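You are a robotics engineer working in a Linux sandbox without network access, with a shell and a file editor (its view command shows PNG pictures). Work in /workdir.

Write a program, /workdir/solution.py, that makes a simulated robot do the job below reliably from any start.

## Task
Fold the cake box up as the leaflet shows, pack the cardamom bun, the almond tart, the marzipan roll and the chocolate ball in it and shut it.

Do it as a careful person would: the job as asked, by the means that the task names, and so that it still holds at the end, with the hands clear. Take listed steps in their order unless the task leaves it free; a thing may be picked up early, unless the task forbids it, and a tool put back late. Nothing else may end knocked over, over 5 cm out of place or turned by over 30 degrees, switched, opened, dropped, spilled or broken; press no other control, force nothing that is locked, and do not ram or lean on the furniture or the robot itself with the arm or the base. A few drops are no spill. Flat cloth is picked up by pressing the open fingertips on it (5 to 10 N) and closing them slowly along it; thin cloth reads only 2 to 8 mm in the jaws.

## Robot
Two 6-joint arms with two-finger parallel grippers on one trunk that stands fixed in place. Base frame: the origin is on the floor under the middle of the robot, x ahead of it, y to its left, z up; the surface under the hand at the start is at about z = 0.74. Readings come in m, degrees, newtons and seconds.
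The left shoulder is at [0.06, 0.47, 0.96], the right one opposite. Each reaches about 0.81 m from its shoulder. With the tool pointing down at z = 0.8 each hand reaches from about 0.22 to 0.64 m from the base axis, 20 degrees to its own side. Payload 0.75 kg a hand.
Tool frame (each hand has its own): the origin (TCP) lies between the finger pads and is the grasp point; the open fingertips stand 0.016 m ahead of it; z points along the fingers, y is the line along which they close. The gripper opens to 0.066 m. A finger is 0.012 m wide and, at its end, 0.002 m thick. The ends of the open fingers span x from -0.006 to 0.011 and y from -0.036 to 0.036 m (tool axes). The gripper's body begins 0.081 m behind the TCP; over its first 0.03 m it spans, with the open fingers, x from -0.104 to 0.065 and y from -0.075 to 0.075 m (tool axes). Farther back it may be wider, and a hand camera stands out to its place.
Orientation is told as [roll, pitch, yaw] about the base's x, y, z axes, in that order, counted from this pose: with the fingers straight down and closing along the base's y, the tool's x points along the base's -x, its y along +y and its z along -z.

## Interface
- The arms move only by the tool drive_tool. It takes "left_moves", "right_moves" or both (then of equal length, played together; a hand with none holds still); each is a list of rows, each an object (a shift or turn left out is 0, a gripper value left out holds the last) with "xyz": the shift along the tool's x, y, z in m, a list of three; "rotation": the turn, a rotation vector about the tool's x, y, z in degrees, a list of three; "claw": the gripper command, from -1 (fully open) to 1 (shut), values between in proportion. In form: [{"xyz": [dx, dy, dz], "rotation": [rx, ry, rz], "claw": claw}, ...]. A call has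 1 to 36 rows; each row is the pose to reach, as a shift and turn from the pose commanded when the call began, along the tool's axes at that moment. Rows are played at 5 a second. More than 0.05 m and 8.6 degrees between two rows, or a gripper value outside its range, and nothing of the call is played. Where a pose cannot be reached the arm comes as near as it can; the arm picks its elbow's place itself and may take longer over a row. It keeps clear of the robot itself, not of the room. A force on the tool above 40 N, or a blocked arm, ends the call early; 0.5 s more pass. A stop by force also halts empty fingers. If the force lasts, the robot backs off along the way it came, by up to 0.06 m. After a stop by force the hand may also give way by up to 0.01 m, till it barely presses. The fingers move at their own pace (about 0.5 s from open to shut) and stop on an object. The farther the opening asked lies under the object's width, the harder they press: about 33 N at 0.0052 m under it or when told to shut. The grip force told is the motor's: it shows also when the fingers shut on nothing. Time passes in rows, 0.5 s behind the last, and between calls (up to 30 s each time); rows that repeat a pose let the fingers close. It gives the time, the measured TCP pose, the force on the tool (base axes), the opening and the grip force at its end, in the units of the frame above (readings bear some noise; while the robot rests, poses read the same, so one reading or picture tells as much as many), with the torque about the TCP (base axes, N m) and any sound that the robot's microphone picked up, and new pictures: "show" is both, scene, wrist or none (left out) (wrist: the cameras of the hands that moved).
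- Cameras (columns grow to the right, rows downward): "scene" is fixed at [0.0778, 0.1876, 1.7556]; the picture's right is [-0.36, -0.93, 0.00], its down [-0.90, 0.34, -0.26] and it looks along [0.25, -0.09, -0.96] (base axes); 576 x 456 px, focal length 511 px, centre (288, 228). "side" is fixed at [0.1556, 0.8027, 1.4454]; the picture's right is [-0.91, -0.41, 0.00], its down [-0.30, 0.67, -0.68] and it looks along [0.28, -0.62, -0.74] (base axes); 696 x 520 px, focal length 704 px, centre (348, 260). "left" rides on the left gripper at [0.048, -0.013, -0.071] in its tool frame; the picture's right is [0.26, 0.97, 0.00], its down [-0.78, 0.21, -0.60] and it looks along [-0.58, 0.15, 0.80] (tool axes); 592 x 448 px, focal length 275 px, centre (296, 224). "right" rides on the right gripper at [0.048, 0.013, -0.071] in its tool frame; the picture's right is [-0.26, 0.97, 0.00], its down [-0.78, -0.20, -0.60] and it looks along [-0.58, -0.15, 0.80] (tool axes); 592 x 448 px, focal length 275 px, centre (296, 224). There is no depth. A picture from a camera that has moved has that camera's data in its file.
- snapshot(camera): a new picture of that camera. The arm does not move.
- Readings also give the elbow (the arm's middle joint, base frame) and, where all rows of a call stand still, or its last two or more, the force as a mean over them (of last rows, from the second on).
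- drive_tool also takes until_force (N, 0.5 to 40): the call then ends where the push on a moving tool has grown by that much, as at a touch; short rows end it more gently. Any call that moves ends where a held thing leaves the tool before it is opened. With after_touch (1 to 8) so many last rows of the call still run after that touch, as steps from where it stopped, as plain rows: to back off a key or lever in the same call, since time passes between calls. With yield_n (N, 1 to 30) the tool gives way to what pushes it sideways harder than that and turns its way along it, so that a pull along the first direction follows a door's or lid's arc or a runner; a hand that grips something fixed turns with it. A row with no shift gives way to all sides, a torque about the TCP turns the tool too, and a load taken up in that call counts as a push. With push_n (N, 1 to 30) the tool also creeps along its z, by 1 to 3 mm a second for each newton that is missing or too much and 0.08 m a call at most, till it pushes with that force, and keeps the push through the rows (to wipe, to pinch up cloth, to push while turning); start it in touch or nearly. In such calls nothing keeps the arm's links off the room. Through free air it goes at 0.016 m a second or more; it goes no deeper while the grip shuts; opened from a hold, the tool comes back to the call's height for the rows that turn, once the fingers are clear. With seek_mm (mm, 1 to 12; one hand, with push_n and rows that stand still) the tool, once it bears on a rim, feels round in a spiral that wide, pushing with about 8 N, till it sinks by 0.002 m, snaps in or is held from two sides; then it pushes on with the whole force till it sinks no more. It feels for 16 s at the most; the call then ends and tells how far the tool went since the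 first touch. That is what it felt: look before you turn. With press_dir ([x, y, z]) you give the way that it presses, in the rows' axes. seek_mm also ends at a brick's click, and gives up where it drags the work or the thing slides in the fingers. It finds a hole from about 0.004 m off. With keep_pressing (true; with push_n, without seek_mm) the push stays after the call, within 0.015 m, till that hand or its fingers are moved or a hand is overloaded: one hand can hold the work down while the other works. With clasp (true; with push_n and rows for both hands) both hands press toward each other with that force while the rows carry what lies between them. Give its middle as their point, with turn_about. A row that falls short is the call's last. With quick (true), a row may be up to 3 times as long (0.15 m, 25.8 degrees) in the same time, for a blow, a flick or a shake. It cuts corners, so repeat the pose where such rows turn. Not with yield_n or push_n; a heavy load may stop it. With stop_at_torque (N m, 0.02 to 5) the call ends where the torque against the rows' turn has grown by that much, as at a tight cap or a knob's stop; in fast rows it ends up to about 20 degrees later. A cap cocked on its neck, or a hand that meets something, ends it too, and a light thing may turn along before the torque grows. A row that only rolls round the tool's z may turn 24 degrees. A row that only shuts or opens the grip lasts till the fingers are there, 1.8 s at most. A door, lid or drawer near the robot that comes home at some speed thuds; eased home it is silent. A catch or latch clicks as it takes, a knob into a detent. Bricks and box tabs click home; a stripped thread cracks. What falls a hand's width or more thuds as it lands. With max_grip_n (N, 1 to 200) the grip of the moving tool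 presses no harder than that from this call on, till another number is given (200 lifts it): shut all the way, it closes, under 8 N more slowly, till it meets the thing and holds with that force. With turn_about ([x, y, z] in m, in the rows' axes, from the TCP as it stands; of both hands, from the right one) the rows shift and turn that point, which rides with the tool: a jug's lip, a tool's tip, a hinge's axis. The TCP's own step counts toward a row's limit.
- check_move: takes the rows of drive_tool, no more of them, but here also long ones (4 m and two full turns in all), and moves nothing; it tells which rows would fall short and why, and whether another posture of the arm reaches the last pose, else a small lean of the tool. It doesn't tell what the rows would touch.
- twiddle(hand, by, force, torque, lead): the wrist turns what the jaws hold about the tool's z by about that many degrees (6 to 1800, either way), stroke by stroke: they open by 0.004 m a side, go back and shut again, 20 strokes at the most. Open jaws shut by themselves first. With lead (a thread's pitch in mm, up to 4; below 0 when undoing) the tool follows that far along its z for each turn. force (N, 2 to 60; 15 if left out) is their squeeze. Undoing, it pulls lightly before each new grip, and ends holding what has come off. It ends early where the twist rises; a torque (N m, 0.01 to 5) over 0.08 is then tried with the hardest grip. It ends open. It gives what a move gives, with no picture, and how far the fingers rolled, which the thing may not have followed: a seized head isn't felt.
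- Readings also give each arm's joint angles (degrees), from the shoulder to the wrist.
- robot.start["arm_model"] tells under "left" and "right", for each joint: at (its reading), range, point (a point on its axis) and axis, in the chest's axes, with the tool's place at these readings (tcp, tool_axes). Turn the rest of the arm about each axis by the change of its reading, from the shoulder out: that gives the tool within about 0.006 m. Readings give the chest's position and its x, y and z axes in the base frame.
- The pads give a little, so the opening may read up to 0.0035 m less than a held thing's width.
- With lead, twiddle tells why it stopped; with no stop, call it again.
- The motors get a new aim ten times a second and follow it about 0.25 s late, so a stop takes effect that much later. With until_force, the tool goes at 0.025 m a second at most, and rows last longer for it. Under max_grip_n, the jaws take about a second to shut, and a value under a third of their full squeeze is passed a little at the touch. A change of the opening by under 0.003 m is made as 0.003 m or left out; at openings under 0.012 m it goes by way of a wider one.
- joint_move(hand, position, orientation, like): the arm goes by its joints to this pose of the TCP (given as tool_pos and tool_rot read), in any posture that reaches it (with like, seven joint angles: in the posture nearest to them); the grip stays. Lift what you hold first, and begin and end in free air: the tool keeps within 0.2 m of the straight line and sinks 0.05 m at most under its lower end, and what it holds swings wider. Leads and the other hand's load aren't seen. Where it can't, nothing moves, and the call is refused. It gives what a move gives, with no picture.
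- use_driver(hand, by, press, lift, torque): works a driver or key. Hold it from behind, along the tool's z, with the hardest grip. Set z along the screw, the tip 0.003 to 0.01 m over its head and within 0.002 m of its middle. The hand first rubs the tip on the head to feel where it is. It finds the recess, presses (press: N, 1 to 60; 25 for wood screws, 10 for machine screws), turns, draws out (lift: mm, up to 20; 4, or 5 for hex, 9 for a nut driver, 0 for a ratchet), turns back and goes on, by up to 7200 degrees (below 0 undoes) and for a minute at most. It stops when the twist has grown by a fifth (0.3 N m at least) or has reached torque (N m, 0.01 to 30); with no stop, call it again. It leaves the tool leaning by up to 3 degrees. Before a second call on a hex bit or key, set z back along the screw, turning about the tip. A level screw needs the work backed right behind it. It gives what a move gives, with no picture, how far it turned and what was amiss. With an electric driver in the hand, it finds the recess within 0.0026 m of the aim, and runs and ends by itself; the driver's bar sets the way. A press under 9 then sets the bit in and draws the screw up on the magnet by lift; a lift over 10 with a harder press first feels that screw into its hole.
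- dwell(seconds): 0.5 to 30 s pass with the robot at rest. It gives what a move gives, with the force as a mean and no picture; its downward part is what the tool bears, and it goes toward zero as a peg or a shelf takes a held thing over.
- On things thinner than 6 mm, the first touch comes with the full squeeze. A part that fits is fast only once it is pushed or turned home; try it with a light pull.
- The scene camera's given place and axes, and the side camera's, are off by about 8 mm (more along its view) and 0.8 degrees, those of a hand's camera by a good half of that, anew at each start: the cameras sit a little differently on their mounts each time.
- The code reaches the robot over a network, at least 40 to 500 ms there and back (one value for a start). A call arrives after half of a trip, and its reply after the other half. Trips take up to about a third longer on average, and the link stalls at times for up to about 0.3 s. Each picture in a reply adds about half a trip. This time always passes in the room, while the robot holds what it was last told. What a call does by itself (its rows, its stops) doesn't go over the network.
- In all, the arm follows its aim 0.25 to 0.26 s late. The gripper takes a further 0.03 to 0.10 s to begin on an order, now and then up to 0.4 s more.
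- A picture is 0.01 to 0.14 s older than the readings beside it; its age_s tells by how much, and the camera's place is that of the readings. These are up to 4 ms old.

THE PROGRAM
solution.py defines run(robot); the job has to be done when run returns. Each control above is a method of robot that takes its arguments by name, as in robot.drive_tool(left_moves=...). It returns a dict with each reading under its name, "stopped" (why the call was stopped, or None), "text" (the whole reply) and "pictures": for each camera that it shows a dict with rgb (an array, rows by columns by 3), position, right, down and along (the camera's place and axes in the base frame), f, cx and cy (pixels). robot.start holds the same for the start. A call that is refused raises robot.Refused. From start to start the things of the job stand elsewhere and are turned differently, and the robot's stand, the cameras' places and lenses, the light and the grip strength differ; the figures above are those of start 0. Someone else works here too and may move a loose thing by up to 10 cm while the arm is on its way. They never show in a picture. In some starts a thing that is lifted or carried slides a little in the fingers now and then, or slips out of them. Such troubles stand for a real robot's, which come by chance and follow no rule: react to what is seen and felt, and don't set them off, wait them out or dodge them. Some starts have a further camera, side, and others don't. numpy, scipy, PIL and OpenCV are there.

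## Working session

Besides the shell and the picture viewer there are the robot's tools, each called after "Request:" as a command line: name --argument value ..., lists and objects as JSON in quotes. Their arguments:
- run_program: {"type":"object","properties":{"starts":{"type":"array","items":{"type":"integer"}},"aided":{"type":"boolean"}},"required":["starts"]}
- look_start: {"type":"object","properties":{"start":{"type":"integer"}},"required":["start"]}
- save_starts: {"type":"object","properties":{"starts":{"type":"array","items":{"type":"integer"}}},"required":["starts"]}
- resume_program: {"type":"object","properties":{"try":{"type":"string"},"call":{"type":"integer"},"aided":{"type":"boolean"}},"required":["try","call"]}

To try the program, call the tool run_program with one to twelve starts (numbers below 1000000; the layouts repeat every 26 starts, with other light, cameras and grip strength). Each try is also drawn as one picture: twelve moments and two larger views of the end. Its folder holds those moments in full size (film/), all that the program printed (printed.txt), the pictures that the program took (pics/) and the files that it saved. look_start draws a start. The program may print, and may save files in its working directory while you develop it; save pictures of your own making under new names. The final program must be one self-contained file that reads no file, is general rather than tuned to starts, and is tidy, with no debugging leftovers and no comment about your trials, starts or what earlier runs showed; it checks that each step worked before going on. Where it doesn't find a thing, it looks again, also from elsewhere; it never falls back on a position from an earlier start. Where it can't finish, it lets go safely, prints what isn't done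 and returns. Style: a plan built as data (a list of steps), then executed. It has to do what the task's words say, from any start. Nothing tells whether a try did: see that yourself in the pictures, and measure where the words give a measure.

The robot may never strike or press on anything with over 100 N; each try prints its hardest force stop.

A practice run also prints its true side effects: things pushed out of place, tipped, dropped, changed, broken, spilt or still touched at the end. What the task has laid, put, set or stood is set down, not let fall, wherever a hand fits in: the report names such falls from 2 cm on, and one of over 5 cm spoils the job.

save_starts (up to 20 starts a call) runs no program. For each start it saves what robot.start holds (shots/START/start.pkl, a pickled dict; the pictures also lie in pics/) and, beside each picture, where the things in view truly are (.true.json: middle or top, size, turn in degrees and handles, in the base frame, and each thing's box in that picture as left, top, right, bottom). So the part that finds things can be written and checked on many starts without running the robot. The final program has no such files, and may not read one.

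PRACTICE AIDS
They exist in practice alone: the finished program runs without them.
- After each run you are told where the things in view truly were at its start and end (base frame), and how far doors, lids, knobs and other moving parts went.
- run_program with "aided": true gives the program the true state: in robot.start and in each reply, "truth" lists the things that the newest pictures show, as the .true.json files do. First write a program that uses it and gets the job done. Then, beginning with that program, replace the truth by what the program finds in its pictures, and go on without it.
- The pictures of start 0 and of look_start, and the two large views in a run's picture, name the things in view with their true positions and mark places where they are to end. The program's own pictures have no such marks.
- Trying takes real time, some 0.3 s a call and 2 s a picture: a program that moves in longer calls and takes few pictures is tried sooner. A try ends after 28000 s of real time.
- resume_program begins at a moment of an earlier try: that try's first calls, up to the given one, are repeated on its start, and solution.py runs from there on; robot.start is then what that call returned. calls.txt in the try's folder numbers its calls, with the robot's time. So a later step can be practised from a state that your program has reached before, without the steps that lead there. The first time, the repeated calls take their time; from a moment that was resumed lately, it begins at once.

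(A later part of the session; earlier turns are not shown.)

View /workdir/runs/088_start257/film.png

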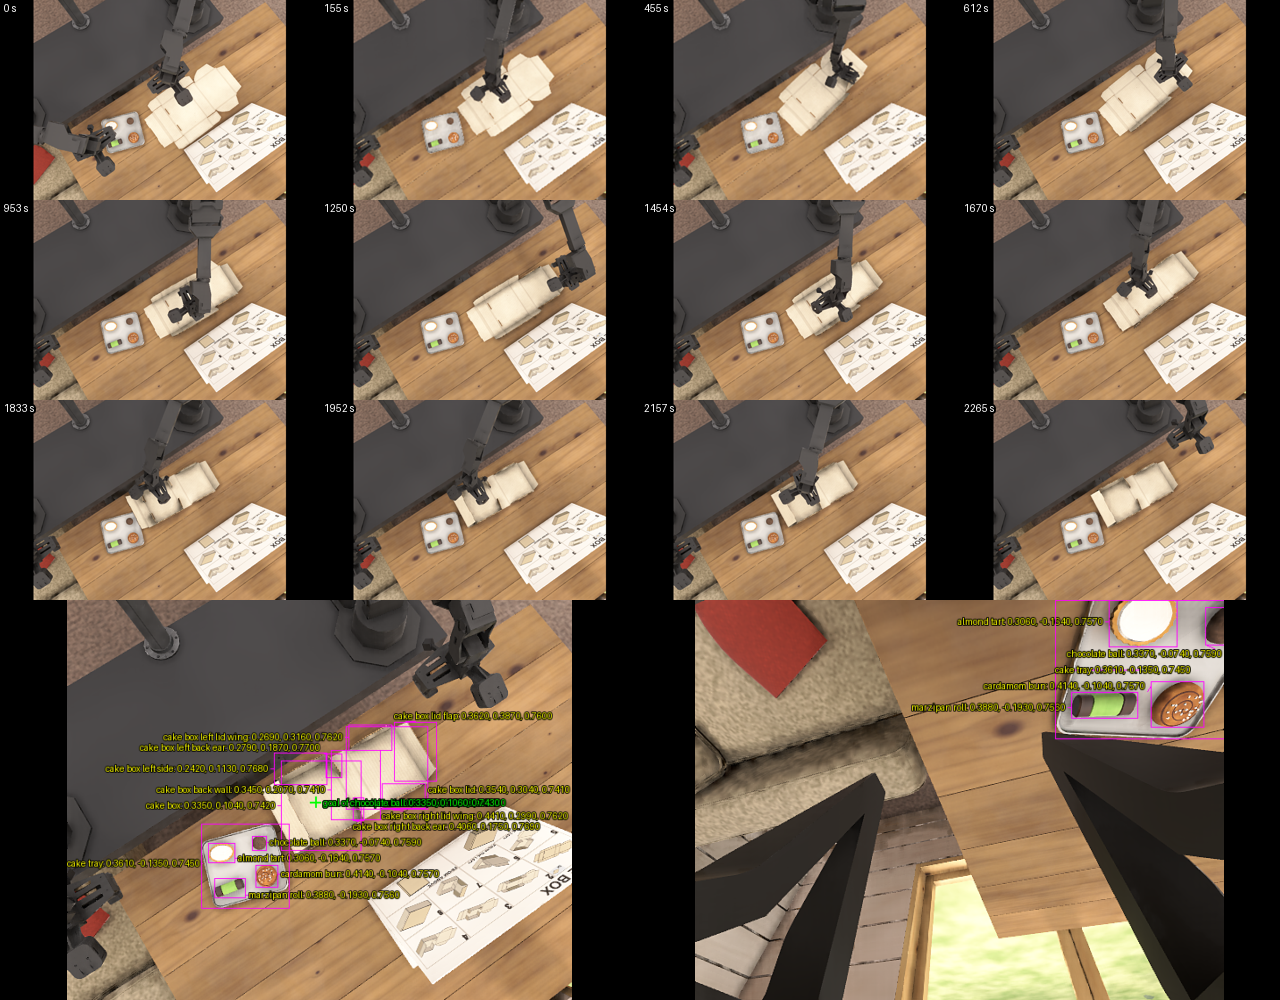

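```bash
cd /workdir; show(){ awk '/=== STEP 14/{f=1} /=== STEP 15/{f=0} f' runs/$1/log.txt | grep -E "roll_front|clinch|PEEK|STOP|TEXT|^---|FAILED" | grep -v "travel<\|land<\|carry<\|build<hold" | cut -c1-175 | head -$2; }; echo 204; show 084_start204 62; echo; echo 203; show 084_start203 32
```

```text
204
  1437 roll_front<lock_front r 1252.8 [-26.3 -159.2 46.5] e -1.9 -1.3 -3.1 / -0.4 -0.0 -0.1 ff 0 0 0 F 3 2 5 b -1 w 0.0 20.5
  1439 roll_front<lock_front r 1257.0 [-30.5 -66.1 70.0] e -6.1 -0.9 -7.1 / -0.7 0.3 0.7 ff -0 3 -3 F -8 -18 4 b -3 w 0.0 20.9
  1441 roll_front<lock_front r 1259.3 [-30.0 -52.8 60.8] e -5.2 -0.4 -2.9 / -0.9 -0.5 1.2 ff -0 0 -4 F -8 -12 6 b 1 w 30.5 1.5
  1443 roll_front<lock_front r 1261.5 [-25.5 -45.2 38.5] e -0.9 -4.4 -5.8 / -1.2 -0.2 0.6 ff 0 -0 -4 F -7 -15 5 b -2 w 39.0 0.5
  1445 roll_front<lock_front r 1263.8 [-26.5 -47.0 13.3] e -1.9 -2.5 -5.8 / -0.9 0.1 0.4 ff 0 -0 -6 F -4 -9 5 b -0 w 34.9 2.3
  1447 roll_front<lock_front r 1265.5 [-26.7 -49.5 11.7] e -2.3 1.4 -5.4 / 0.2 -0.1 0.1 ff 0 0 0 F -4 -14 -2 b -9 w 30.2 3.2
  1449 roll_front<lock_front r 1267.4 [-27.1 -60.5 9.6] e -2.6 -0.5 -7.4 / -0.2 0.1 0.4 ff 0 0 0 F 4 16 0 b 8 w 15.0 11.6
  1451 roll_front<lock_front r 1269.1 [-26.7 -66.8 9.2] e -2.2 -1.0 -7.7 / -0.7 0.2 0.3 ff 0 0 0 F 6 19 -5 b 4 w 8.3 19.8
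  1457 clinch<roll_front r 1274.1 [-27.3 -69.6 12.4] e -2.8 -0.8 -10.6 / -0.4 0.2 0.7 ff 0 0 0 F 8 27 -4 b 8 w 8.3 26.2
  1459 clinch<roll_front r 1275.7 [-27.3 -69.6 12.7] e -2.8 -0.8 -10.3 / -0.3 0.2 0.8 ff 0 0 0 F 4 15 -5 b 3 w 8.5 14.7
  1461 build<clinch r 1277.5 [-26.9 -69.4 7.5] e -2.4 -0.8 -4.1 / -0.7 0.3 0.5 ff 0 0 -16 F -3 -8 21 b 16 w 8.8 13.4
  1463 build<clinch r 1278.6 [-26.8 -69.5 5.9] e -2.3 -1.1 -5.8 / -0.5 0.7 0.7 ff 0 0 -22 F 3 14 22 b 23 w 9.1 13.7
  1469 clinch<roll_front r 1283.6 [-24.8 -69.2 19.6] e -0.3 -0.2 -6.3 / -0.7 0.0 0.6 ff 0 0 0 F 8 22 -1 b 9 w 8.1 25.2
  1471 clinch<roll_front r 1285.2 [-24.8 -69.1 19.7] e -0.3 -0.2 -6.2 / -0.7 0.0 0.6 ff 0 0 0 F 3 12 -1 b 5 w 8.3 16.6
  1473 build<clinch r 1287.0 [-24.6 -69.4 16.5] e -0.1 -0.6 -2.3 / -0.3 0.2 0.5 ff 0 0 -19 F 2 8 22 b 27 w 8.5 14.8
  1477 clinch<roll_front r 1290.1 [-25.1 -69.4 18.5] e -0.6 -0.6 -7.4 / -0.5 0.2 0.6 ff 0 0 0 F 2 1 -12 b -6 w 8.3 26.3
  1479 clinch<roll_front r 1291.7 [-25.2 -69.4 18.2] e -0.7 -0.7 -7.7 / -0.5 0.2 0.6 ff 0 0 0 F 10 29 -10 b 4 w 8.7 9.1
  1481 build<clinch r 1293.2 [-25.8 -69.6 11.3] e -1.3 -1.2 -6.0 / -0.5 0.3 0.5 ff 0 0 -16 F -3 -3 16 b 9 w 9.2 10.9
  1483 build<clinch r 1294.3 [-26.8 -69.9 5.6] e -2.3 -1.4 -11.7 / -0.3 0.7 0.6 ff 0 0 -22 F 8 25 16 b 20 w 9.1 10.0
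--- survey<look_at_roll 1497 t1314 338 107 -6 d -3.6 0.9 0.9 fw52 iw107 f64 rs87 rfe85 rbe81 rw92(-5) ls89 lfe87 lbe66 lw93 
  1529 roll_front<lock_front r 1348.8 [-22.0 -114.8 27.3] e 1.5 -1.6 -3.3 / -0.3 0.1 -0.1 ff 0 0 0 F -5 -12 6 b -0 w 65.8 0.1
  1531 roll_front<lock_front r 1351.4 [-28.0 -80.7 45.5] e -4.4 2.7 -0.9 / 0.2 0.6 0.0 ff -0 2 0 F -7 -15 4 b -2 w 66.0 0.8
  1533 roll_front<lock_front r 1353.9 [-27.0 -63.1 56.8] e -3.3 -3.2 -5.1 / -1.5 -0.0 0.9 ff 0 -0 -4 F -3 -4 -0 b -4 w 22.1 1.8
  1535 roll_front<lock_front r 1356.0 [-23.8 -51.1 48.2] e -0.2 -3.4 -0.2 / -0.9 -0.4 0.4 ff 0 -0 -4 F -7 -14 9 b 3 w 32.2 0.7
  1537 roll_front<lock_front r 1358.2 [-24.6 -54.1 8.3] e -1.1 -8.3 -11.4 / -2.3 0.4 0.1 ff 0 -0 -6 F -7 -19 3 b -6 w 32.8 0.2
  1539 roll_front<lock_front r 1359.9 [-25.6 -53.3 14.3] e -2.1 -1.8 -2.5 / -0.7 0.0 0.3 ff 0 0 0 F -7 -19 1 b -8 w 29.1 0.9
  1541 roll_front<lock_front r 1361.5 [-25.7 -64.4 11.7] e -2.2 -1.3 -5.2 / -0.6 -0.1 0.2 ff 0 0 0 F 2 6 0 b 1 w 8.8 14.2
  1543 roll_front<lock_front r 1363.3 [-25.7 -65.0 11.8] e -2.2 0.9 -5.2 / -0.3 -0.1 0.3 ff 0 0 0 F 2 8 -8 b -3 w 8.3 20.6
  1545 clinch<roll_front r 1364.9 [-25.8 -65.5 11.9] e -2.3 3.4 -5.1 / 0.1 -0.1 0.4 ff 0 0 0 F 10 33 -7 b 7 w 8.3 20.1
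  1547 clinch<roll_front r 1366.6 [-26.0 -65.6 11.9] e -2.5 3.2 -5.1 / 0.2 -0.2 0.5 ff 0 0 0 F 9 32 -8 b 6 w 8.5 13.0
  1549 build<clinch r 1367.9 [-25.8 -65.7 11.5] e -2.3 3.0 0.6 / 0.4 -0.0 0.4 ff 0 0 -16 F 6 21 19 b 28 w 8.6 13.8
  1551 build<clinch r 1368.9 [-25.8 -65.7 11.2] e -2.3 3.1 0.3 / 0.4 0.1 0.5 ff 0 0 -11 F -4 -2 13 b 13 w 8.5 13.8
  1553 build<clinch r 1370.5 [-26.0 -65.8 10.3] e -2.6 2.9 -0.7 / 0.6 0.2 0.4 ff 0 0 -17 F 7 21 18 b 28 w 8.7 12.4
  1555 build<clinch r 1371.6 [-26.1 -65.5 9.2] e -2.6 3.1 -1.8 / 0.6 0.2 0.5 ff 0 0 -14 F 7 25 16 b 23 w 8.8 12.4
  1561 clinch<roll_front r 1376.4 [-26.1 -67.4 15.4] e -2.6 1.6 -4.6 / -0.1 0.0 0.5 ff 0 0 0 F 9 28 -2 b 10 w 8.1 25.9
  1563 clinch<roll_front r 1378.0 [-26.1 -67.3 15.4] e -2.6 1.5 -4.6 / -0.1 0.1 0.6 ff 0 0 0 F 5 18 -3 b 6 w 8.4 16.1
  1565 build<clinch r 1379.3 [-25.8 -67.4 15.3] e -2.3 1.4 0.9 / 0.3 0.1 0.5 ff 0 0 -19 F -1 2 20 b 22 w 8.4 16.5
  1567 build<clinch r 1380.8 [-26.4 -67.3 12.6] e -2.9 1.4 -1.9 / 0.6 0.3 0.3 ff 0 0 -23 F 7 20 23 b 31 w 8.5 14.4
  1569 build<clinch r 1381.9 [-26.4 -67.3 12.2] e -2.9 1.4 -2.2 / 0.5 0.3 0.3 ff 0 0 -20 F 5 14 20 b 25 w 8.5 15.2
  1573 clinch<roll_front r 1384.8 [-26.6 -68.1 13.8] e -3.1 0.7 -6.2 / -0.3 0.3 0.5 ff 0 0 0 F -0 6 -7 b -6 w 8.3 26.2
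  1575 clinch<roll_front r 1386.5 [-26.7 -68.1 14.2] e -3.2 0.5 -5.8 / -0.3 0.3 0.6 ff 0 0 0 F 4 17 -6 b 1 w 8.7 9.0
  1577 build<clinch r 1387.8 [-27.4 -68.6 8.7] e -3.9 -0.1 -4.5 / 0.0 0.3 0.4 ff 0 0 -16 F 6 20 15 b 22 w 9.0 10.4
STOP 1581 stopped in row 12 (right hand): the force on the tool passed its limit
--- survey<look_at_roll 1595 t1412 335 100 -5 d -3.3 1.3 0.9 fw52(-4) iw94(+4) f64 rs86 rfe84(+3) rbe81 rw92(-5) ls89 lfe87 lbe67 lw93 
  1627 roll_front<lock_front r 1446.0 [-25.4 -113.8 27.7] e -2.8 0.1 -1.8 / -0.1 0.6 0.3 ff 0 0 0 F -4 -10 5 b 0 w 65.6 0.0
  1629 roll_front<lock_front r 1448.7 [-28.0 -80.1 46.6] e -5.2 3.2 0.1 / 0.2 0.5 -0.2 ff -0 2 0 F -7 -15 2 b -5 w 65.9 0.7
  1631 roll_front<lock_front r 1451.1 [-27.4 -62.7 56.5] e -4.8 -2.0 -5.2 / -1.0 -0.2 0.6 ff 0 -0 -4 F -6 -6 -0 b -4 w 20.4 0.7
  1633 roll_front<lock_front r 1453.2 [-22.4 -50.1 47.5] e 0.3 -2.6 -1.0 / -0.4 -0.8 0.1 ff 0 -0 -4 F -7 -16 7 b 0 w 32.7 0.6
  1635 roll_front<lock_front r 1455.4 [-23.3 -51.3 11.6] e -0.8 -5.7 -8.4 / -1.4 -0.4 -0.3 ff 0 -0 -6 F -6 -19 4 b -5 w 33.2 0.7
  1637 roll_front<lock_front r 1457.1 [-24.0 -50.3 16.4] e -1.6 0.9 -0.6 / -0.1 -0.5 -0.5 ff 0 0 0 F -7 -20 2 b -7 w 29.5 1.5
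  1639 roll_front<lock_front r 1458.8 [-23.5 -61.2 13.2] e -1.0 0.4 -3.8 / -0.3 -0.5 -0.3 ff 0 0 0 F 1 7 -0 b -3 w 11.8 13.4
  1641 roll_front<lock_front r 1460.4 [-23.6 -64.8 12.6] e -1.1 1.1 -4.4 / 0.1 -0.6 0.0 ff 0 0 0 F 8 28 -2 b 9 w 8.3 20.0
  1643 clinch<roll_front r 1462.1 [-23.7 -64.8 12.7] e -1.2 4.0 -4.4 / 0.6 -0.8 0.1 ff 0 0 0 F 8 32 -6 b 7 w 8.3 20.8
  1645 clinch<roll_front r 1463.9 [-23.7 -65.0 12.8] e -1.1 3.8 -4.3 / 0.6 -0.8 -0.0 ff 0 0 0 F 5 17 -7 b 0 w 8.5 13.0
  1647 build<clinch r 1465.1 [-23.9 -65.1 12.7] e -1.4 3.6 0.9 / 0.9 -0.5 -0.1 ff 0 0 -16 F 9 25 17 b 28 w 8.6 14.2
  1649 build<clinch r 1466.2 [-24.0 -65.1 12.6] e -1.4 3.6 0.8 / 0.9 -0.5 -0.0 ff 0 0 -11 F 2 10 13 b 18 w 8.6 13.7
  1651 build<clinch r 1467.3 [-23.9 -65.1 12.6] e -1.4 3.6 0.8 / 0.9 -0.5 -0.1 ff 0 0 -15 F 1 5 16 b 19 w 8.6 13.4
  1653 build<clinch r 1468.4 [-23.9 -65.2 12.5] e -1.4 3.5 0.7 / 0.9 -0.5 -0.1 ff 0 0 -17 F 3 13 19 b 25 w 8.6 14.2
  1657 clinch<roll_front r 1471.3 [-24.3 -66.5 14.5] e -1.7 2.4 -2.5 / 0.3 -0.4 0.1 ff 0 0 0 F 8 28 -11 b 2 w 8.3 25.5
  1659 clinch<roll_front r 1472.9 [-24.3 -66.5 14.9] e -1.7 2.3 -2.1 / 0.2 -0.4 0.1 ff 0 0 0 F 0 8 -11 b -6 w 8.5 16.2
  1661 build<clinch r 1474.2 [-24.7 -67.6 12.2] e -2.2 1.2 -1.7 / 0.2 -0.3 0.1 ff 0 0 -19 F 1 2 18 b 18 w 8.4 16.5
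  1663 build<clinch r 1475.3 [-24.9 -67.6 11.6] e -2.3 1.1 -2.3 / 0.3 -0.4 0.1 ff 0 0 -25 F 8 22 23 b 33 w 8.5 16.2

203
  1542 roll_front<lock_front r 1443.3 [-24.3 -156.7 46.5] e -0.8 1.5 -2.0 / -0.5 -0.1 0.1 ff 0 0 0 F 3 1 7 b 1 w 0.0 19.5
  1544 roll_front<lock_front r 1447.7 [-31.6 -66.4 74.0] e -8.1 -1.1 -3.1 / -0.5 0.3 0.7 ff -0 3 -3 F -7 -20 5 b -2 w 0.0 19.8
  1546 roll_front<lock_front r 1450.1 [-30.7 -52.2 63.5] e -6.8 -0.0 -0.4 / -0.7 -0.2 1.5 ff -0 0 -4 F -7 -13 7 b 1 w 30.9 1.6
  1548 roll_front<lock_front r 1452.5 [-27.4 -44.6 39.9] e -3.7 -4.1 -4.5 / -1.0 -0.2 0.6 ff 0 -0 -4 F -7 -16 7 b -1 w 39.6 0.8
  1550 roll_front<lock_front r 1454.9 [-28.0 -48.5 12.2] e -4.4 -3.6 -6.9 / -1.3 0.2 0.4 ff 0 -0 -6 F -6 -19 5 b -4 w 34.2 1.4
  1552 roll_front<lock_front r 1456.6 [-29.0 -50.3 15.8] e -5.5 0.8 -1.1 / -0.5 0.3 0.1 ff 0 0 0 F -8 -19 2 b -7 w 29.7 1.3
  1554 roll_front<lock_front r 1458.4 [-28.8 -54.4 15.6] e -5.3 1.6 -1.3 / -0.3 0.1 0.2 ff 0 0 0 F 7 24 -1 b 9 w 22.9 14.0
  1556 roll_front<lock_front r 1460.2 [-29.0 -56.7 15.7] e -5.5 3.0 -1.4 / 0.1 -0.0 0.3 ff 0 0 0 F 6 22 -5 b 4 w 20.6 16.9
  1558 clinch<roll_front r 1462.0 [-28.7 -60.0 15.6] e -5.2 4.4 -1.4 / 0.3 0.1 0.4 ff 0 0 0 F 6 18 -7 b 2 w 17.3 17.1
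  1560 clinch<roll_front r 1463.8 [-28.6 -60.5 15.6] e -5.1 4.1 -1.4 / 0.3 0.1 0.3 ff 0 0 0 F 7 28 -5 b 6 w 16.9 13.0
  1562 build<clinch r 1465.0 [-28.6 -61.1 15.7] e -5.1 3.6 1.0 / 0.6 0.2 0.3 ff 0 0 -16 F 6 19 19 b 27 w 16.6 11.2
  1564 build<clinch r 1466.1 [-28.6 -61.2 15.6] e -5.1 3.7 1.0 / 0.7 0.3 0.3 ff 0 0 -12 F 5 17 17 b 24 w 16.3 10.6
  1568 clinch<roll_front r 1469.3 [-28.5 -68.6 15.7] e -5.1 0.2 -1.3 / -0.2 0.3 0.6 ff 0 0 0 F 2 9 -5 b 1 w 8.4 22.6
  1570 clinch<roll_front r 1471.1 [-28.4 -68.7 15.8] e -4.9 0.1 -1.2 / -0.2 0.3 0.6 ff 0 0 0 F -4 -2 -7 b -6 w 8.5 15.3
TEXT 1572 ['heard: click, click']
  1572 build<clinch r 1472.5 [-28.3 -68.3 14.9] e -4.8 0.3 0.1 / -0.1 0.4 0.5 ff 0 0 -19 F -6 -11 21 b 16 w 8.7 15.5
--- survey<look_at_roll 1586 t1493 331 109 -5 d 5.8 0.9 0.2 fw90 iw179 f54 rs90 rfe90 rbe81 rw95 ls90 lfe90 lbe84 lw93 
```

```bash
cd /workdir; grep -l "PEEK" runs/08[2-4]_*/log.txt | tr '\n' ' '; echo; for r in runs/083_* runs/084_*; do echo "== $r"; awk '/=== STEP 14/{f=1} /=== STEP 15/{f=0} f' $r/log.txt | grep -E "PEEK" | sed 's/front wall=//; s/wall top=//; s/inner wall=//' | awk '{printf "%d/%d/%d  ", $2,$3,$4} END{print ""}' | cut -c1-420; done; cat dev/x5.py | head -40
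```

```text
== runs/083_start157

== runs/083_start158

== runs/083_start160

== runs/083_start161

== runs/083_start163

== runs/083_start166

== runs/083_start167

== runs/083_start171

== runs/083_start173

== runs/083_start175

== runs/083_start179

== runs/083_start181

== runs/084_start182

== runs/084_start185

== runs/084_start190

== runs/084_start191

== runs/084_start194

== runs/084_start195

== runs/084_start196

== runs/084_start198

== runs/084_start200

== runs/084_start203

== runs/084_start204

== runs/084_start206

COUNT=[0]; CL=[0]
def seed(): return int(abs(P.start['left_tool_pos'][0])*1e4)
_pinch=pinch_up
def pinch_up(job,hinge,squeeze,top):
    COUNT[0]+=1; flip=hinge.name in ('right side','right wing') and (COUNT[0]+seed())%2; before=P.state()[SLOT[hinge.name]]; pose=r0(job.box[:3])
    _pinch(job,Hinge(job,hinge.name,spin=180) if flip else hinge,squeeze,top)
    log('PIN',short(hinge.name),'S' if flip else '-',squeeze,f'{before:.1f}=>{P.state()[SLOT[hinge.name]]:.1f}',pose)
_clinch=clinch
def clinch(job):
    CL[0]+=1
    if CL[0]>1 or seed()%5: return _clinch(job)
    log('--- SKIP clinch'); aim=raised(job.arms['right'].aim,0)
    job.ease('right',[aim._replace(claw=w) for w in (14,22,22,22,40,66,66)]+[raised(aim,0.1)],hold=1,grip=200)
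_lr=lid_rise
def lid_rise(job):
    r=_lr(job); log('  RISE %.1f'%r); return r
UNTIL=3400
```

```bash
cd /workdir; sed -n 1,60p fin/b_box.py | cut -c1-140
```

```text
# ---------------------------------------------------------------------------------- pictures

def white_balance(rgb):
    """Gains that take out a camera's colour cast, from a picture that shows much of the wooden table."""
    colours = cv2.GaussianBlur(rgb.astype('f4'), (0, 0), 1.5).reshape(-1, 3)
    colours = colours[(colours[:, 0] > 90) & (colours[:, 0] < 245)]
    if len(colours) < 5000:
        return np.ones(3, 'f4')
    tints = colours / colours[:, :1]
    wood = tints[tints[:, 2] < 1.15 * np.percentile(tints[:, 2], 10)]
    return np.float32(np.clip([1, 0.785, 0.54] / np.median(wood, 0), 0.75, 1.25))


class Picture:
    """A picture with its camera's pose, and the maps that the fits read."""

    def __init__(self, camera, data, gains, q=None):
        self.camera, self.q, self.rgb = camera, q, data['rgb']
        self.focal, self.centre = data['f'], np.array([data['cx'], data['cy']]) - 0.5
        self.place = np.array(data['position'], float)
        self.axes = unit([data['right'], data['down'], data['along']]).T
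        self.image = image = cv2.GaussianBlur(self.rgb * gains, (0, 0), 0.7)
        bright, blueness = image.max(2), (image[..., 2] + 2) / (image[..., 0] + 2)
        dark = (bright < 0.36 * np.percentile(bright, 97)) & (blueness > 0.68) | (bright < 40)
        square = np.ones((7, 7), 'u1')
        self.robot = cv2.dilate(cv2.morphologyEx(dark.astype('u1'), cv2.MORPH_OPEN, square), square) > 0
        self.wood = (blueness < 0.65) & ~self.robot
        self.tones = np.dstack([np.maximum(image[..., 2] - 0.35 * image[..., 0], 0), blueness])
        self.tones[self.robot] = np.nan

    def project(self, points, place=None, axes=None):
        """Pixels of world points; those behind the camera fall far outside."""
        seen = (points - (self.place if place is None else place)) @ (self.axes if axes is None else axes)
        depth = seen[..., 2:]
        return np.where(depth > 0.02, self.centre + self.focal * seen[..., :2] / np.maximum(depth, 0.02), -999.0)

    def shows(self, pixels):
        return ((pixels > 3) & (pixels < np.array(self.rgb.shape[1::-1]) - 4)).all(-1)

    def top_view(self, image, grid, height=TABLE):
        """An image of this picture laid out on a level grid of world points."""
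        return sample(image, self.project(np.dstack([grid, np.full(grid.shape[:2], height)])))


def sample(image, pixels):
    """The image at a table of pixels, NaN outside it."""
    image, pixels = np.asarray(image, 'f4'), pixels.astype('f4')
    if not pixels.size:
        return np.zeros(pixels.shape[:2] + image.shape[2:], 'f4')
    return np.concatenate([cv2.remap(image, pixels[i:i + 30000], None, cv2.INTER_LINEAR, borderValue=(np.nan,) * 4)
                           for i in range(0, len(pixels), 30000)])


def across(image, pixels, normals, steps):
    return sample(image, pixels[:, None] + normals[:, None] * steps[:, None])


def card_ends(tones, gap):
    """From 0 to 1, how plainly card gives way to wood or to a cut edge along these profiles."""
    inside, outside = tones[:, :-gap], tones[:, gap:]
```

```bash
cd /workdir; ls runs/084_start204/*.ck | sed 's/.*\///' | sort -n | tail -22 | tr '\n' ' '; awk '/=== STEP 13/{f=1} f' runs/084_start204/log.txt | grep -E "^(---|===|GLANCE)" | head -14 | cut -c1-170; echo; echo pre-roll states; for r in runs/083_* runs/084_*; do awk '/=== STEP 14/{f=1} f&&/^GLANCE l/{g=$0} f&&/roll_front</&&!/travel|land|lift|carry|hold/{print FILENAME, g; exit}' $r/log.txt | sed 's/runs.//; s/.log.txt GLANCE l//' | cut -c1-150 | tr '\n' ' '; awk '/=== STEP 14/{f=1} /=== STEP 15/{f=0} f&&/roll_front<lock_front r/{n++; if(n==7||n==8) printf "w%s ", $(NF-1)} f&&/click/{c=1} END{print "n=" n, c?"ok":"FAIL"}' $r/log.txt; done
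```

```text
1030.ck 1078.ck 1093.ck 1134.ck 1181.ck 1213.ck 1243.ck 1282.ck 1318.ck 1350.ck 1388.ck 1403.ck 1418.ck 1497.ck 1512.ck 1595.ck 1610.ck 1703.ck 1718.ck 1807.ck 1822.ck 1897.ck === STEP 13 lift the front wall 1350 t1163
GLANCE l 1353 t1167 384 192 -6 d -3.6 0.5 0.7 iw20 f64 rs73 rfe81 rbe81 rw92(-4) ls75 lfe84 lbe67 lw93 
--- survey<wedge_front 1388 t1204 384 194 -6 d -4.4 0.9 0.8 fw46 iw23 f64 rs73 rfe81 rbe81 rw92(-4) ls75 lfe84 lbe67 lw93 
=== end None 1388 t1204 384 194 -6 d -4.4 0.9 0.8 fw46 iw23 f64 rs73 rfe81 rbe81 rw92(-4) ls75 lfe84 lbe67 lw93 
=== STEP 14 roll the inner wall over and click it home 1388 t1204
GLANCE l 1391 t1206 384 194 -6 d -3.9 1.7 0.8 fw46 iw23 f64 rs73 rfe81 rbe81 rw92(-4) ls75 lfe84 lbe67 lw93 
--- carry<roll_front 1403 t1218 384 192 -6 d -5.0 0.5 0.8 fw45 iw23 f64 rs73 rfe81 rbe81 rw92(-4) ls89 lfe86 lbe67 lw93 
GLANCE l 1406 t1220 384 192 -6 d -4.6 1.1 0.7 fw45 iw23 f64 rs73 rfe81 rbe81 rw92(-4) ls89 lfe86 lbe67 lw93 
--- carry<roll_front 1418 t1231 338 110 -6 d -3.5 1.0 1.0 fw44 iw23 f64 rs87 rfe84 rbe81 rw92(-5) ls89 lfe86 lbe66 lw93 
GLANCE l 1421 t1235 338 110 -6 d -2.2 0.3 0.8 fw44 iw23 f64 rs87 rfe84 rbe81 rw92(-5) ls89 lfe86 lbe66 lw93 
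--- survey<look_at_roll 1497 t1314 338 107 -6 d -3.6 0.9 0.9 fw52 iw107 f64 rs87 rfe85 rbe81 rw92(-5) ls89 lfe87 lbe66 lw93 
GLANCE l 1500 t1318 338 107 -6 d -3.1 0.9 0.5 fw52 iw107 f64 rs87 rfe85 rbe81 rw92(-5) ls89 lfe87 lbe66 lw93 
--- carry<roll_front 1512 t1328 338 109 -5 d -3.4 1.0 0.9 fw52 iw107 f64 rs87 rfe85 rbe81 rw92(-5) ls89 lfe86 lbe66 lw93 
GLANCE l 1515 t1332 338 109 -5 d -3.6 -0.1 0.8 fw52 iw107 f64 rs87 rfe85 rbe81 rw92(-5) ls89 lfe86 lbe66 lw93 

pre-roll states
083_start157 2149 t2403 335 106 -6 d 2.8 -0.2 -0.4 fw45 iw15 f63 rs88 rfe85 rbe80 rw90(-5) ls88 lfe86 lbe80 lw88  w22.4 w18.6 n=8 ok
083_start158 1532 t1866 341 112 -5 d -4.6 -1.6 0.1 fw43 iw12 f42 rs87 rfe84 rbe82 rw87(-4) ls88 lfe85 lbe83 lw82  w23.0 w17.9 n=8 ok
083_start160 1419 t1446 337 113 -5 d -1.3 -1.8 0.5 fw48 iw12 f60 rs88 rfe85 rbe79 rw89 ls86 lfe85 lbe71 lw85  w22.7 w18.5 n=8 ok
083_start161 1472 t1512 336 113 -5 d -2.9 -1.8 -0.1 fw46 iw17 f61 rs88 rfe85 rbe82 rw90(-5) ls88 lfe86 lbe83 lw88(-4)  w23.0 w19.0 n=8 ok
083_start163 1554 t1347 333 110 -5 d -0.0 -0.0 0.2 fw46 iw16 f58 rs88(-3) rfe85 rbe81 rw88(-5) ls88 lfe85 lbe81 lw85  w23.1 w19.7 n=8 ok
083_start166 1367 t1548 337 113 -6 d -1.5 -0.9 0.6 fw46 iw22 f62 rs87 rfe84 rbe81 rw90 ls88 lfe85 lbe82 lw90  w17.0 w8.4 n=40 ok
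083_start167 2515 t2199 337 111 -5 d -2.2 -0.4 -0.1 fw45 iw14 f41 rs88 rfe84 rbe79 rw90 ls87 lfe86 lbe82 lw90  w23.0 w19.8 n=8 ok
083_start171 1864 t1590 330 113 -4 d 5.1 -3.4 -0.2 fw46 iw18 f58 rs90 rfe86 rbe80 rw90 ls89 lfe86 lbe81 lw89  w22.4 w20.0 n=8 ok
083_start173 1757 t1602 334 105 -6 d 0.7 2.7 0.1 fw46 iw18 f59 rs89 rfe86 rbe81 rw87(-5) ls86 lfe87 lbe81 lw86(-3)  w16.8 w8.2 n=40 ok
083_start175 1835 t1890 339 111 -5 d -3.2 -1.3 -0.3 fw45 iw15 f62 rs89 rfe85 rbe80 rw90(-4) ls88 lfe86 lbe81 lw89  w22.8 w18.9 n=8 ok
083_start179 1255 t1293 335 107 -6 d -0.4 2.5 0.9 fw46 iw16(+3) f66 rs88 rfe85 rbe82 rw88(-3) ls89 lfe86 lbe82 lw90  w23.9 w20.1 n=8 ok
083_start181 1894 t2055 342 112 -5 d -8.8 -1.9 0.3 fw46 iw17 f64 rs88 rfe85 rbe79 rw83(-10) ls89 lfe86 lbe71 lw85  w22.8 w18.6 n=8 ok
084_start182 1763 t1540 331 110 -5 d 5.4 -1.7 0.1 fw46 iw15 f58 rs88 rfe85 rbe81 rw93(-4) ls87 lfe84 lbe66 lw91  w22.3 w17.1 n=8 ok
084_start185 1850 t1624 329 110 -5 d 2.9 -3.0 -0.7 fw44 iw13 f57 rs88 rfe85 rbe80 rw90(-5) ls87 lfe84 lbe69 lw90  w22.6 w19.2 n=8 ok
084_start190 2230 t1901 333 110 -5 d 2.2 1.5 0.1 fw46 iw17 f60 rs89 rfe86 rbe80 rw92 ls88 lfe85 lbe82 lw94  w23.0 w22.1 n=8 ok
084_start191 1709 t1782 336 110 -6 d 1.9 -0.9 0.4 fw45 iw14 f58(+5) rs89 rfe86 rbe79 rw93 ls87 lfe84 lbe82 lw89(-3)  w21.7 w16.5 n=8 ok
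084_start194 1359 t1440 331 112 -5 d 3.4 -0.5 0.4 fw44 iw16 f66 rs89 rfe85 rbe83 rw96 ls88 lfe85 lbe83 lw91  w22.8 w17.0 n=8 ok
084_start195 1407 t1558 338 114 -5 d -2.1 -4.2 -0.4 fw44 iw14 f61 rs88 rfe85 rbe82 rw95 ls89 lfe87 lbe72 lw93  w22.7 w18.7 n=8 ok
084_start196 1533 t1440 330 117 -5 d 4.9 -3.9 -0.4 fw45 iw16 f61 rs88 rfe85 rbe80 rw92 ls87 lfe84 lbe81 lw95(-3)  w22.7 w18.0 n=8 ok
n= FAIL
084_start200 1706 t2081 329 111 -5 d 5.5 -1.9 -0.1 fw46 iw16 f56 rs87 rfe84 rbe80 rw91 ls89 lfe86 lbe82 lw90(-4)  w23.2 w21.1 n=8 ok
084_start203 1528 t1426 328 109 -5 d 6.0 1.4 0.6 fw46 iw18 f54 rs88 rfe85 rbe81 rw95 ls88 lfe85 lbe84 lw93  w22.9 w20.6 n=8 ok
084_start204 1421 t1235 338 110 -6 d -2.2 0.3 0.8 fw44 iw23 f64 rs87 rfe84 rbe81 rw92(-5) ls89 lfe86 lbe66 lw93  w15.0 w8.3 n=40 ok
084_start206 1923 t2280 332 109 -5 d 3.7 -0.1 0.2 fw45(-3) iw16(+3) f64 rs88 rfe84 rbe79 rw91 ls90 lfe86 lbe71 lw93(-3)  w22.7 w16.5 n=8 ok
```

View /workdir/runs/088_start252/film.png

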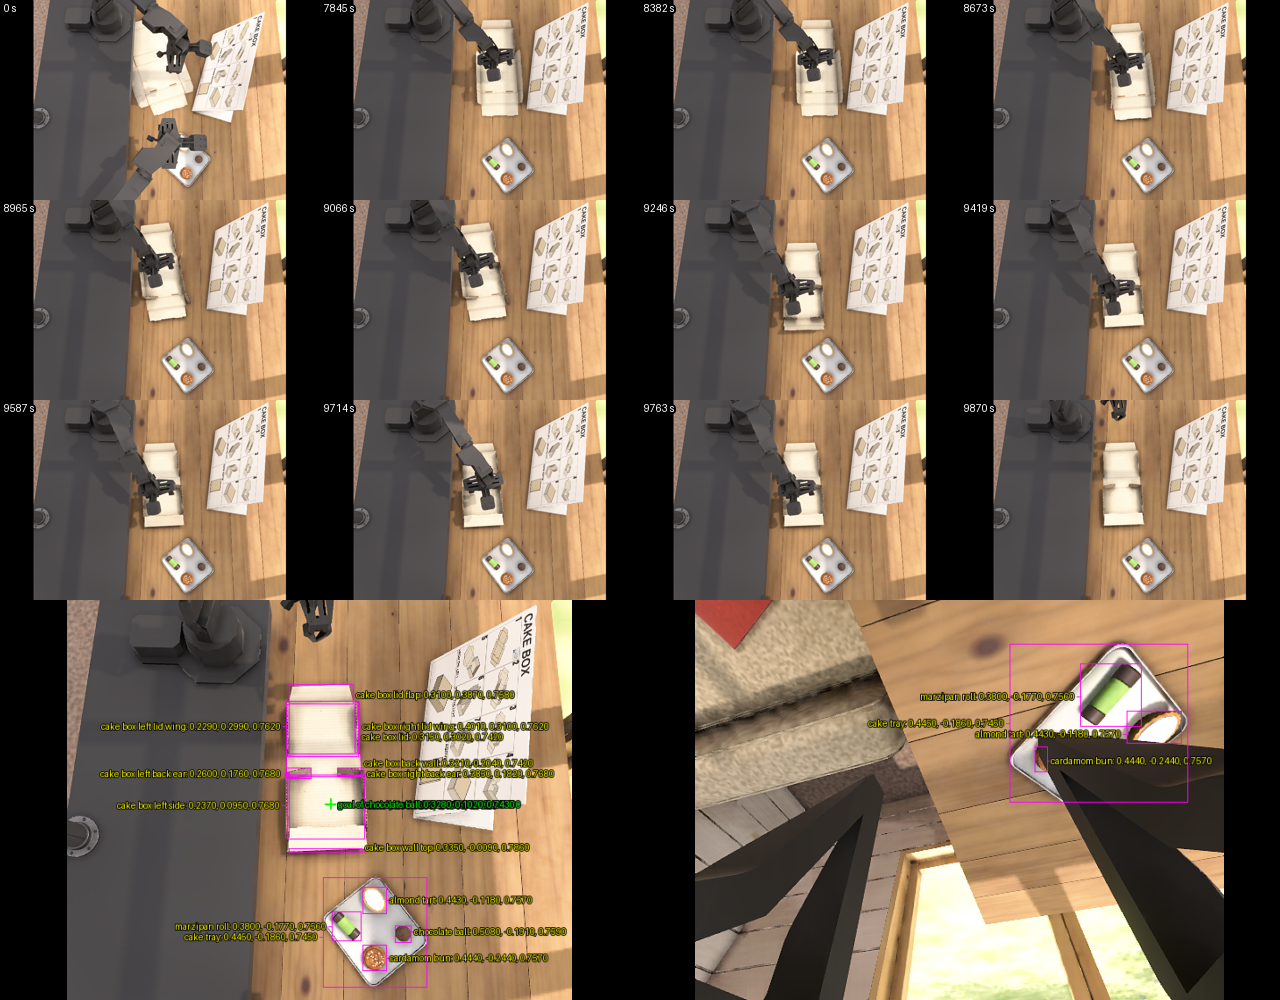

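```bash
cd /workdir; for s in 166 173; do echo == $s; awk '/=== STEP 14/{f=1} /=== STEP 15/{f=0} f' runs/083_start$s/log.txt | grep -E "^---|^===|click|STOP" | cut -c1-130 | head -16; done; echo; for r in runs/083_* runs/084_*; do echo -n "${r:5:3}_${r:14} "; awk '/=== STEP 6/{f=1} /=== STEP 7/{f=0} f&&/^--- (pinch|unseat|lever|look)/{n++} f&&/=== end/{for(i=1;i<=NF;i++) if($i~/^iw/) printf "after6 %s n=%d  ", $i, n} /=== STEP 13/{g=1} g&&/^GLANCE/{for(i=1;i<=NF;i++) if($i~/^iw/) printf "pre13 %s ", $i; g=0} END{print ""}' $r/log.txt; done; sed -n 1,58p fin/f_fold.py
```

```text
== 166
=== STEP 14 roll the inner wall over and click it home 1334 t1510
--- carry<roll_front 1349 t1525 366 216 -1 d -1.9 0.4 0.3 fw47 iw23 f62 rs83 rfe81 rbe81 rw90 ls88 lfe85 lbe82 lw90 
--- carry<roll_front 1364 t1543 337 113 -6 d -1.8 -0.3 0.4 fw46 iw22 f62 rs87 rfe84 rbe81 rw90 ls88 lfe85 lbe82 lw90 
STOP 1427 stopped in row 12 (right hand): the force on the tool passed its limit
--- survey<look_at_roll 1439 t1643 334 144 -3 d -2.3 -0.3 0.2 fw44 iw87 f62 rs86 rfe83 rbe80 rw90 ls84 lfe82 lbe81 lw90 
--- carry<place 1454 t1661 362 178 -0 d -2.1 -0.2 0.3 fw44 iw87 f62 rs87 rfe83 rbe80 rw90 ls84 lfe82 lbe81 lw90 
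--- carry<roll_front 1469 t1677 363 178 0 d -1.8 -0.2 0.2 fw44 iw87 f62 rs86 rfe83 rbe80 rw90 ls88 lfe85 lbe81 lw90 
--- carry<roll_front 1484 t1695 338 111 -5 d -1.4 -0.2 0.3 fw44 iw87 f62 rs87 rfe83 rbe80 rw90 ls88 lfe85 lbe81 lw90 
--- survey<look_at_roll 1557 t1787 336 108 -6 d -1.9 0.5 0.2 fw52(-3) iw106 f62 rs87 rfe85 rbe80 rw90 ls88 lfe86 lbe81 lw90 
--- carry<roll_front 1572 t1804 337 110 -5 d -1.5 0.2 0.2 fw52(-3) iw106 f62 rs87 rfe85(+4) rbe80 rw90 ls88 lfe85 lbe81 lw90 
--- survey<look_at_roll 1647 t1898 334 107 -5 d -1.8 0.1 0.3 fw52(-3) iw105 f62 rs87 rfe85(+4) rbe80 rw90 ls88 lfe86 lbe81 lw90 
--- carry<roll_front 1662 t1915 338 112 -5 d -1.9 -0.1 0.2 fw51 iw105 f62 rs87 rfe85(+5) rbe80 rw90 ls88 lfe85 lbe81 lw90 
--- survey<look_at_roll 1735 t2007 335 109 -5 d -1.8 0.2 0.2 fw52(-3) iw106 f62 rs87 rfe85(+5) rbe80 rw90 ls88 lfe86 lbe81 lw90(-3
--- carry<roll_front 1750 t2025 336 110 -5 d -1.8 -0.6 0.3 fw52 iw106 f62 rs87 rfe85(+11) rbe80 rw90 ls88 lfe85 lbe81 lw90(-3) 
--- survey<look_at_roll 1819 t2114 335 108 -5 d -2.0 0.1 0.1 fw52(-3) iw106 f62 rs87 rfe85(+10) rbe80 rw90 ls88 lfe86 lbe81 lw90(-
=== end it did not stay 1819 t2114 335 108 -5 d -2.0 0.1 0.1 fw52(-3) iw106 f62 rs87 rfe85(+10) rbe80 rw90 ls88 lfe86 lbe81 lw90(-
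== 173
=== STEP 14 roll the inner wall over and click it home 1724 t1569
--- carry<roll_front 1739 t1582 378 216 -3 d -0.2 3.5 0.8 fw47 iw18 f59 rs76 rfe82 rbe81 rw87(-5) ls86 lfe87 lbe81 lw86(-3) 
--- carry<roll_front 1754 t1597 334 105 -6 d -0.2 2.3 0.9 fw46 iw18 f59 rs89 rfe86 rbe81 rw87(-5) ls86 lfe87 lbe81 lw86(-3) 
STOP 1821 stopped in row 12 (right hand): the force on the tool passed its limit
--- survey<look_at_roll 1833 t1682 331 105 -6 d 0.9 2.6 0.8 fw52(-4) iw106(+3) f59 rs89(-3) rfe87 rbe80 rw87(-5) ls86 lfe87 lbe81 
--- carry<roll_front 1848 t1695 334 104 -5 d 0.2 1.8 0.7 fw51(-4) iw106(+3) f59(-3) rs90 rfe87(+3) rbe80 rw87(-5) ls86 lfe87 lbe81
--- survey<look_at_roll 1919 t1769 332 101 -6 d 1.2 3.0 0.5 fw52 iw105 f59(-3) rs90 rfe87 rbe80 rw87(-5) ls86 lfe87 lbe81 lw86 
--- carry<place 1934 t1783 357 177 -3 d 0.0 1.8 0.9 fw51 iw104 f59 rs90 rfe87(+3) rbe80 rw87(-5) ls86 lfe87 lbe81 lw86 
--- carry<roll_front 1949 t1798 356 179 -3 d -0.4 2.4 0.6 fw51 iw104 f59(-3) rs90 rfe87(+3) rbe80 rw87(-5) ls86 lfe87 lbe81 lw86 
--- carry<roll_front 1964 t1812 334 108 -6 d -0.5 1.1 1.0 fw51 iw104 f59(-3) rs89 rfe87(+3) rbe80 rw87(-5) ls86 lfe87 lbe81 lw86(-
--- survey<look_at_roll 2035 t1886 334 106 -6 d 0.6 2.3 0.4 fw52(-3) iw107 f59(-3) rs90 rfe87(+3) rbe80 rw87(-5) ls86 lfe87 lbe81 
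--- carry<roll_front 2050 t1898 335 106 -6 d -0.5 1.2 0.9 fw51(-3) iw107 f59(-3) rs90 rfe87(+4) rbe80 rw87(-5) ls86 lfe87 lbe81 lw
--- survey<look_at_roll 2123 t1973 334 102 -6 d 0.8 2.2 0.5 fw52 iw106 f59(-3) rs90 rfe87(+4) rbe80 rw87(-5) ls86 lfe87 lbe80 lw86
--- carry<roll_front 2138 t1986 335 105 -5 d -0.2 1.9 0.9 fw51 iw106 f59(-3) rs90 rfe87(+3) rbe80 rw87(-5) ls86 lfe87 lbe80 lw86(-
--- survey<look_at_roll 2227 t2070 335 104 -6 d 0.4 1.9 0.4 fw52 iw108 f59(-3) rs90 rfe87(+3) rbe80 rw87(-5) ls86 lfe87 lbe80 lw86
=== end it did not stay 2227 t2070 335 104 -6 d 0.4 1.9 0.4 fw52 iw108 f59(-3) rs90 rfe87(+3) rbe80 rw87(-5) ls86 lfe87 lbe80 lw86

083_157 after6 iw12 n=1  pre13 iw11 
083_158 after6 iw9 n=2  pre13 iw9 
083_160 after6 iw9 n=1  pre13 iw8 
083_161 after6 iw13 n=1  pre13 iw13 
083_163 after6 iw13 n=1  pre13 iw13 
083_166 after6 iw19 n=2  pre13 iw18 
083_167 after6 iw11 n=1  pre13 iw11 
083_171 after6 iw14 n=2  pre13 iw14 
083_173 after6 iw14 n=3  pre13 iw15 
083_175 after6 iw11 n=1  pre13 iw11 
083_179 after6 iw12 n=1  pre13 iw12 
083_181 after6 iw13 n=3  pre13 iw13 
084_182 after6 iw12 n=2  pre13 iw12 
084_185 after6 iw10 n=3  pre13 iw10 
084_190 after6 iw14 n=6  pre13 iw14 
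084_191 after6 iw12 n=2  pre13 iw12 
084_194 after6 iw14 n=2  pre13 iw14 
084_195 after6 iw11 n=1  pre13 iw10 
084_196 after6 iw13 n=1  pre13 iw13 
084_198 
084_200 after6 iw13 n=7  pre13 iw13 
084_203 after6 iw14 n=1  pre13 iw14 
084_204 after6 iw21 n=2  pre13 iw20 
084_206 after6 iw13 n=3  pre13 iw13 


# ------------------------------------------------------------------------------ breaking the creases

def seat(job, hinge, force, setback, lean=0, width=JAWS):
    """Press the left hand's inner fingertip on the card behind a crease. Rows are (lean, width, claw)."""
    def pose(row):
        lean, width, claw = row
        return hinge.aim((-setback, 3 + 2 * sin(lean)), lean, claw, finger=-width / 2)

    job.land('left', lambda: pose((lean, width, width)))
    job.loose = [{hinge.name: (max(-3, job.angle(hinge.name) - 15), min(108, job.angle(hinge.name) + 48))}]
    bearing = Bearing(job.rig, 'left', force, pose)
    bearing.build((lean, width, None))
    return bearing


def unseat(job, hinge, bearing):
    """Open, stand the hand up, lift it and see what angle the crease has kept."""
    for _ in range(4):
        lean = max(1, np.degrees(np.arcsin(bearing.arm.aim.axes[2, 1] * hinge.outer)))
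        widths = ramp(bearing.arm.width, JAWS, max(2, int(lean / 7) + 1))
        bearing.asked *= 0.55
        rows = [(lean, widths[0], widths[0]), *zip(ramp(lean, 0, len(widths)), widths, widths)]
        if job.move('left', bearing.aims(rows), speed=40, swing=8.01, grip=200):
            break
    job.lift('left')
    job.look(hinge.view, [job.rig.picture('left')])


def pinch_up(job, hinge, squeeze):
    """First lift of a flat panel: one tip on the table behind its edge, one on the card; squeeze and lean.

    The inner wall is lifted only a little: if its lower crease is much the weaker, it won't roll over the ridge.
    """
    arm, span, lean = job.arms['left'], hinge.length + 4, -1.3
    top = 41 - job.angle(hinge.name) if hinge.name == 'inner wall' else 34
    pull = 5 if PANELS[INDEX[hinge.name]].parent == 'lid' else 0
    width = min(JAWS, span + 5)
    bearing = seat(job, hinge, 24, 4, lean, width)
    unloaded = arm.torque @ arm.tips()[1][:, 0]
    for _ in range(12):
        axes = arm.tips()[1]
        drop = -axes[2, 1] * hinge.outer * width
        if drop > 2.9 or drop > 1.9 and abs(arm.torque @ axes[:, 0] - unloaded) > 0.35:
            break
        lean -= np.clip(0.6 * (2.2 - drop), 0.25, 0.7)
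        bearing.go([(lean, width, None)], hold=1, gain=0.3)
    bearing.pull = job.vector(*-pull * polar(hinge.outward))
    bearing.go([(lean, w, span - 10) for w in np.linspace(width, span, 3)], hold=6, grip=squeeze)
    for goal in ramp(lean, top, 6):
        if arm.width < span - 8 or arm.width < span - 6 and arm.squeeze < 2:
            break
        bearing.go([(a, arm.width, None) for a in ramp(lean, goal, 6 if lean < 10 else 3)], chunk=9)
        lean = goal
    bearing.pull = np.zeros(3)
    unseat(job, hinge, bearing)
```

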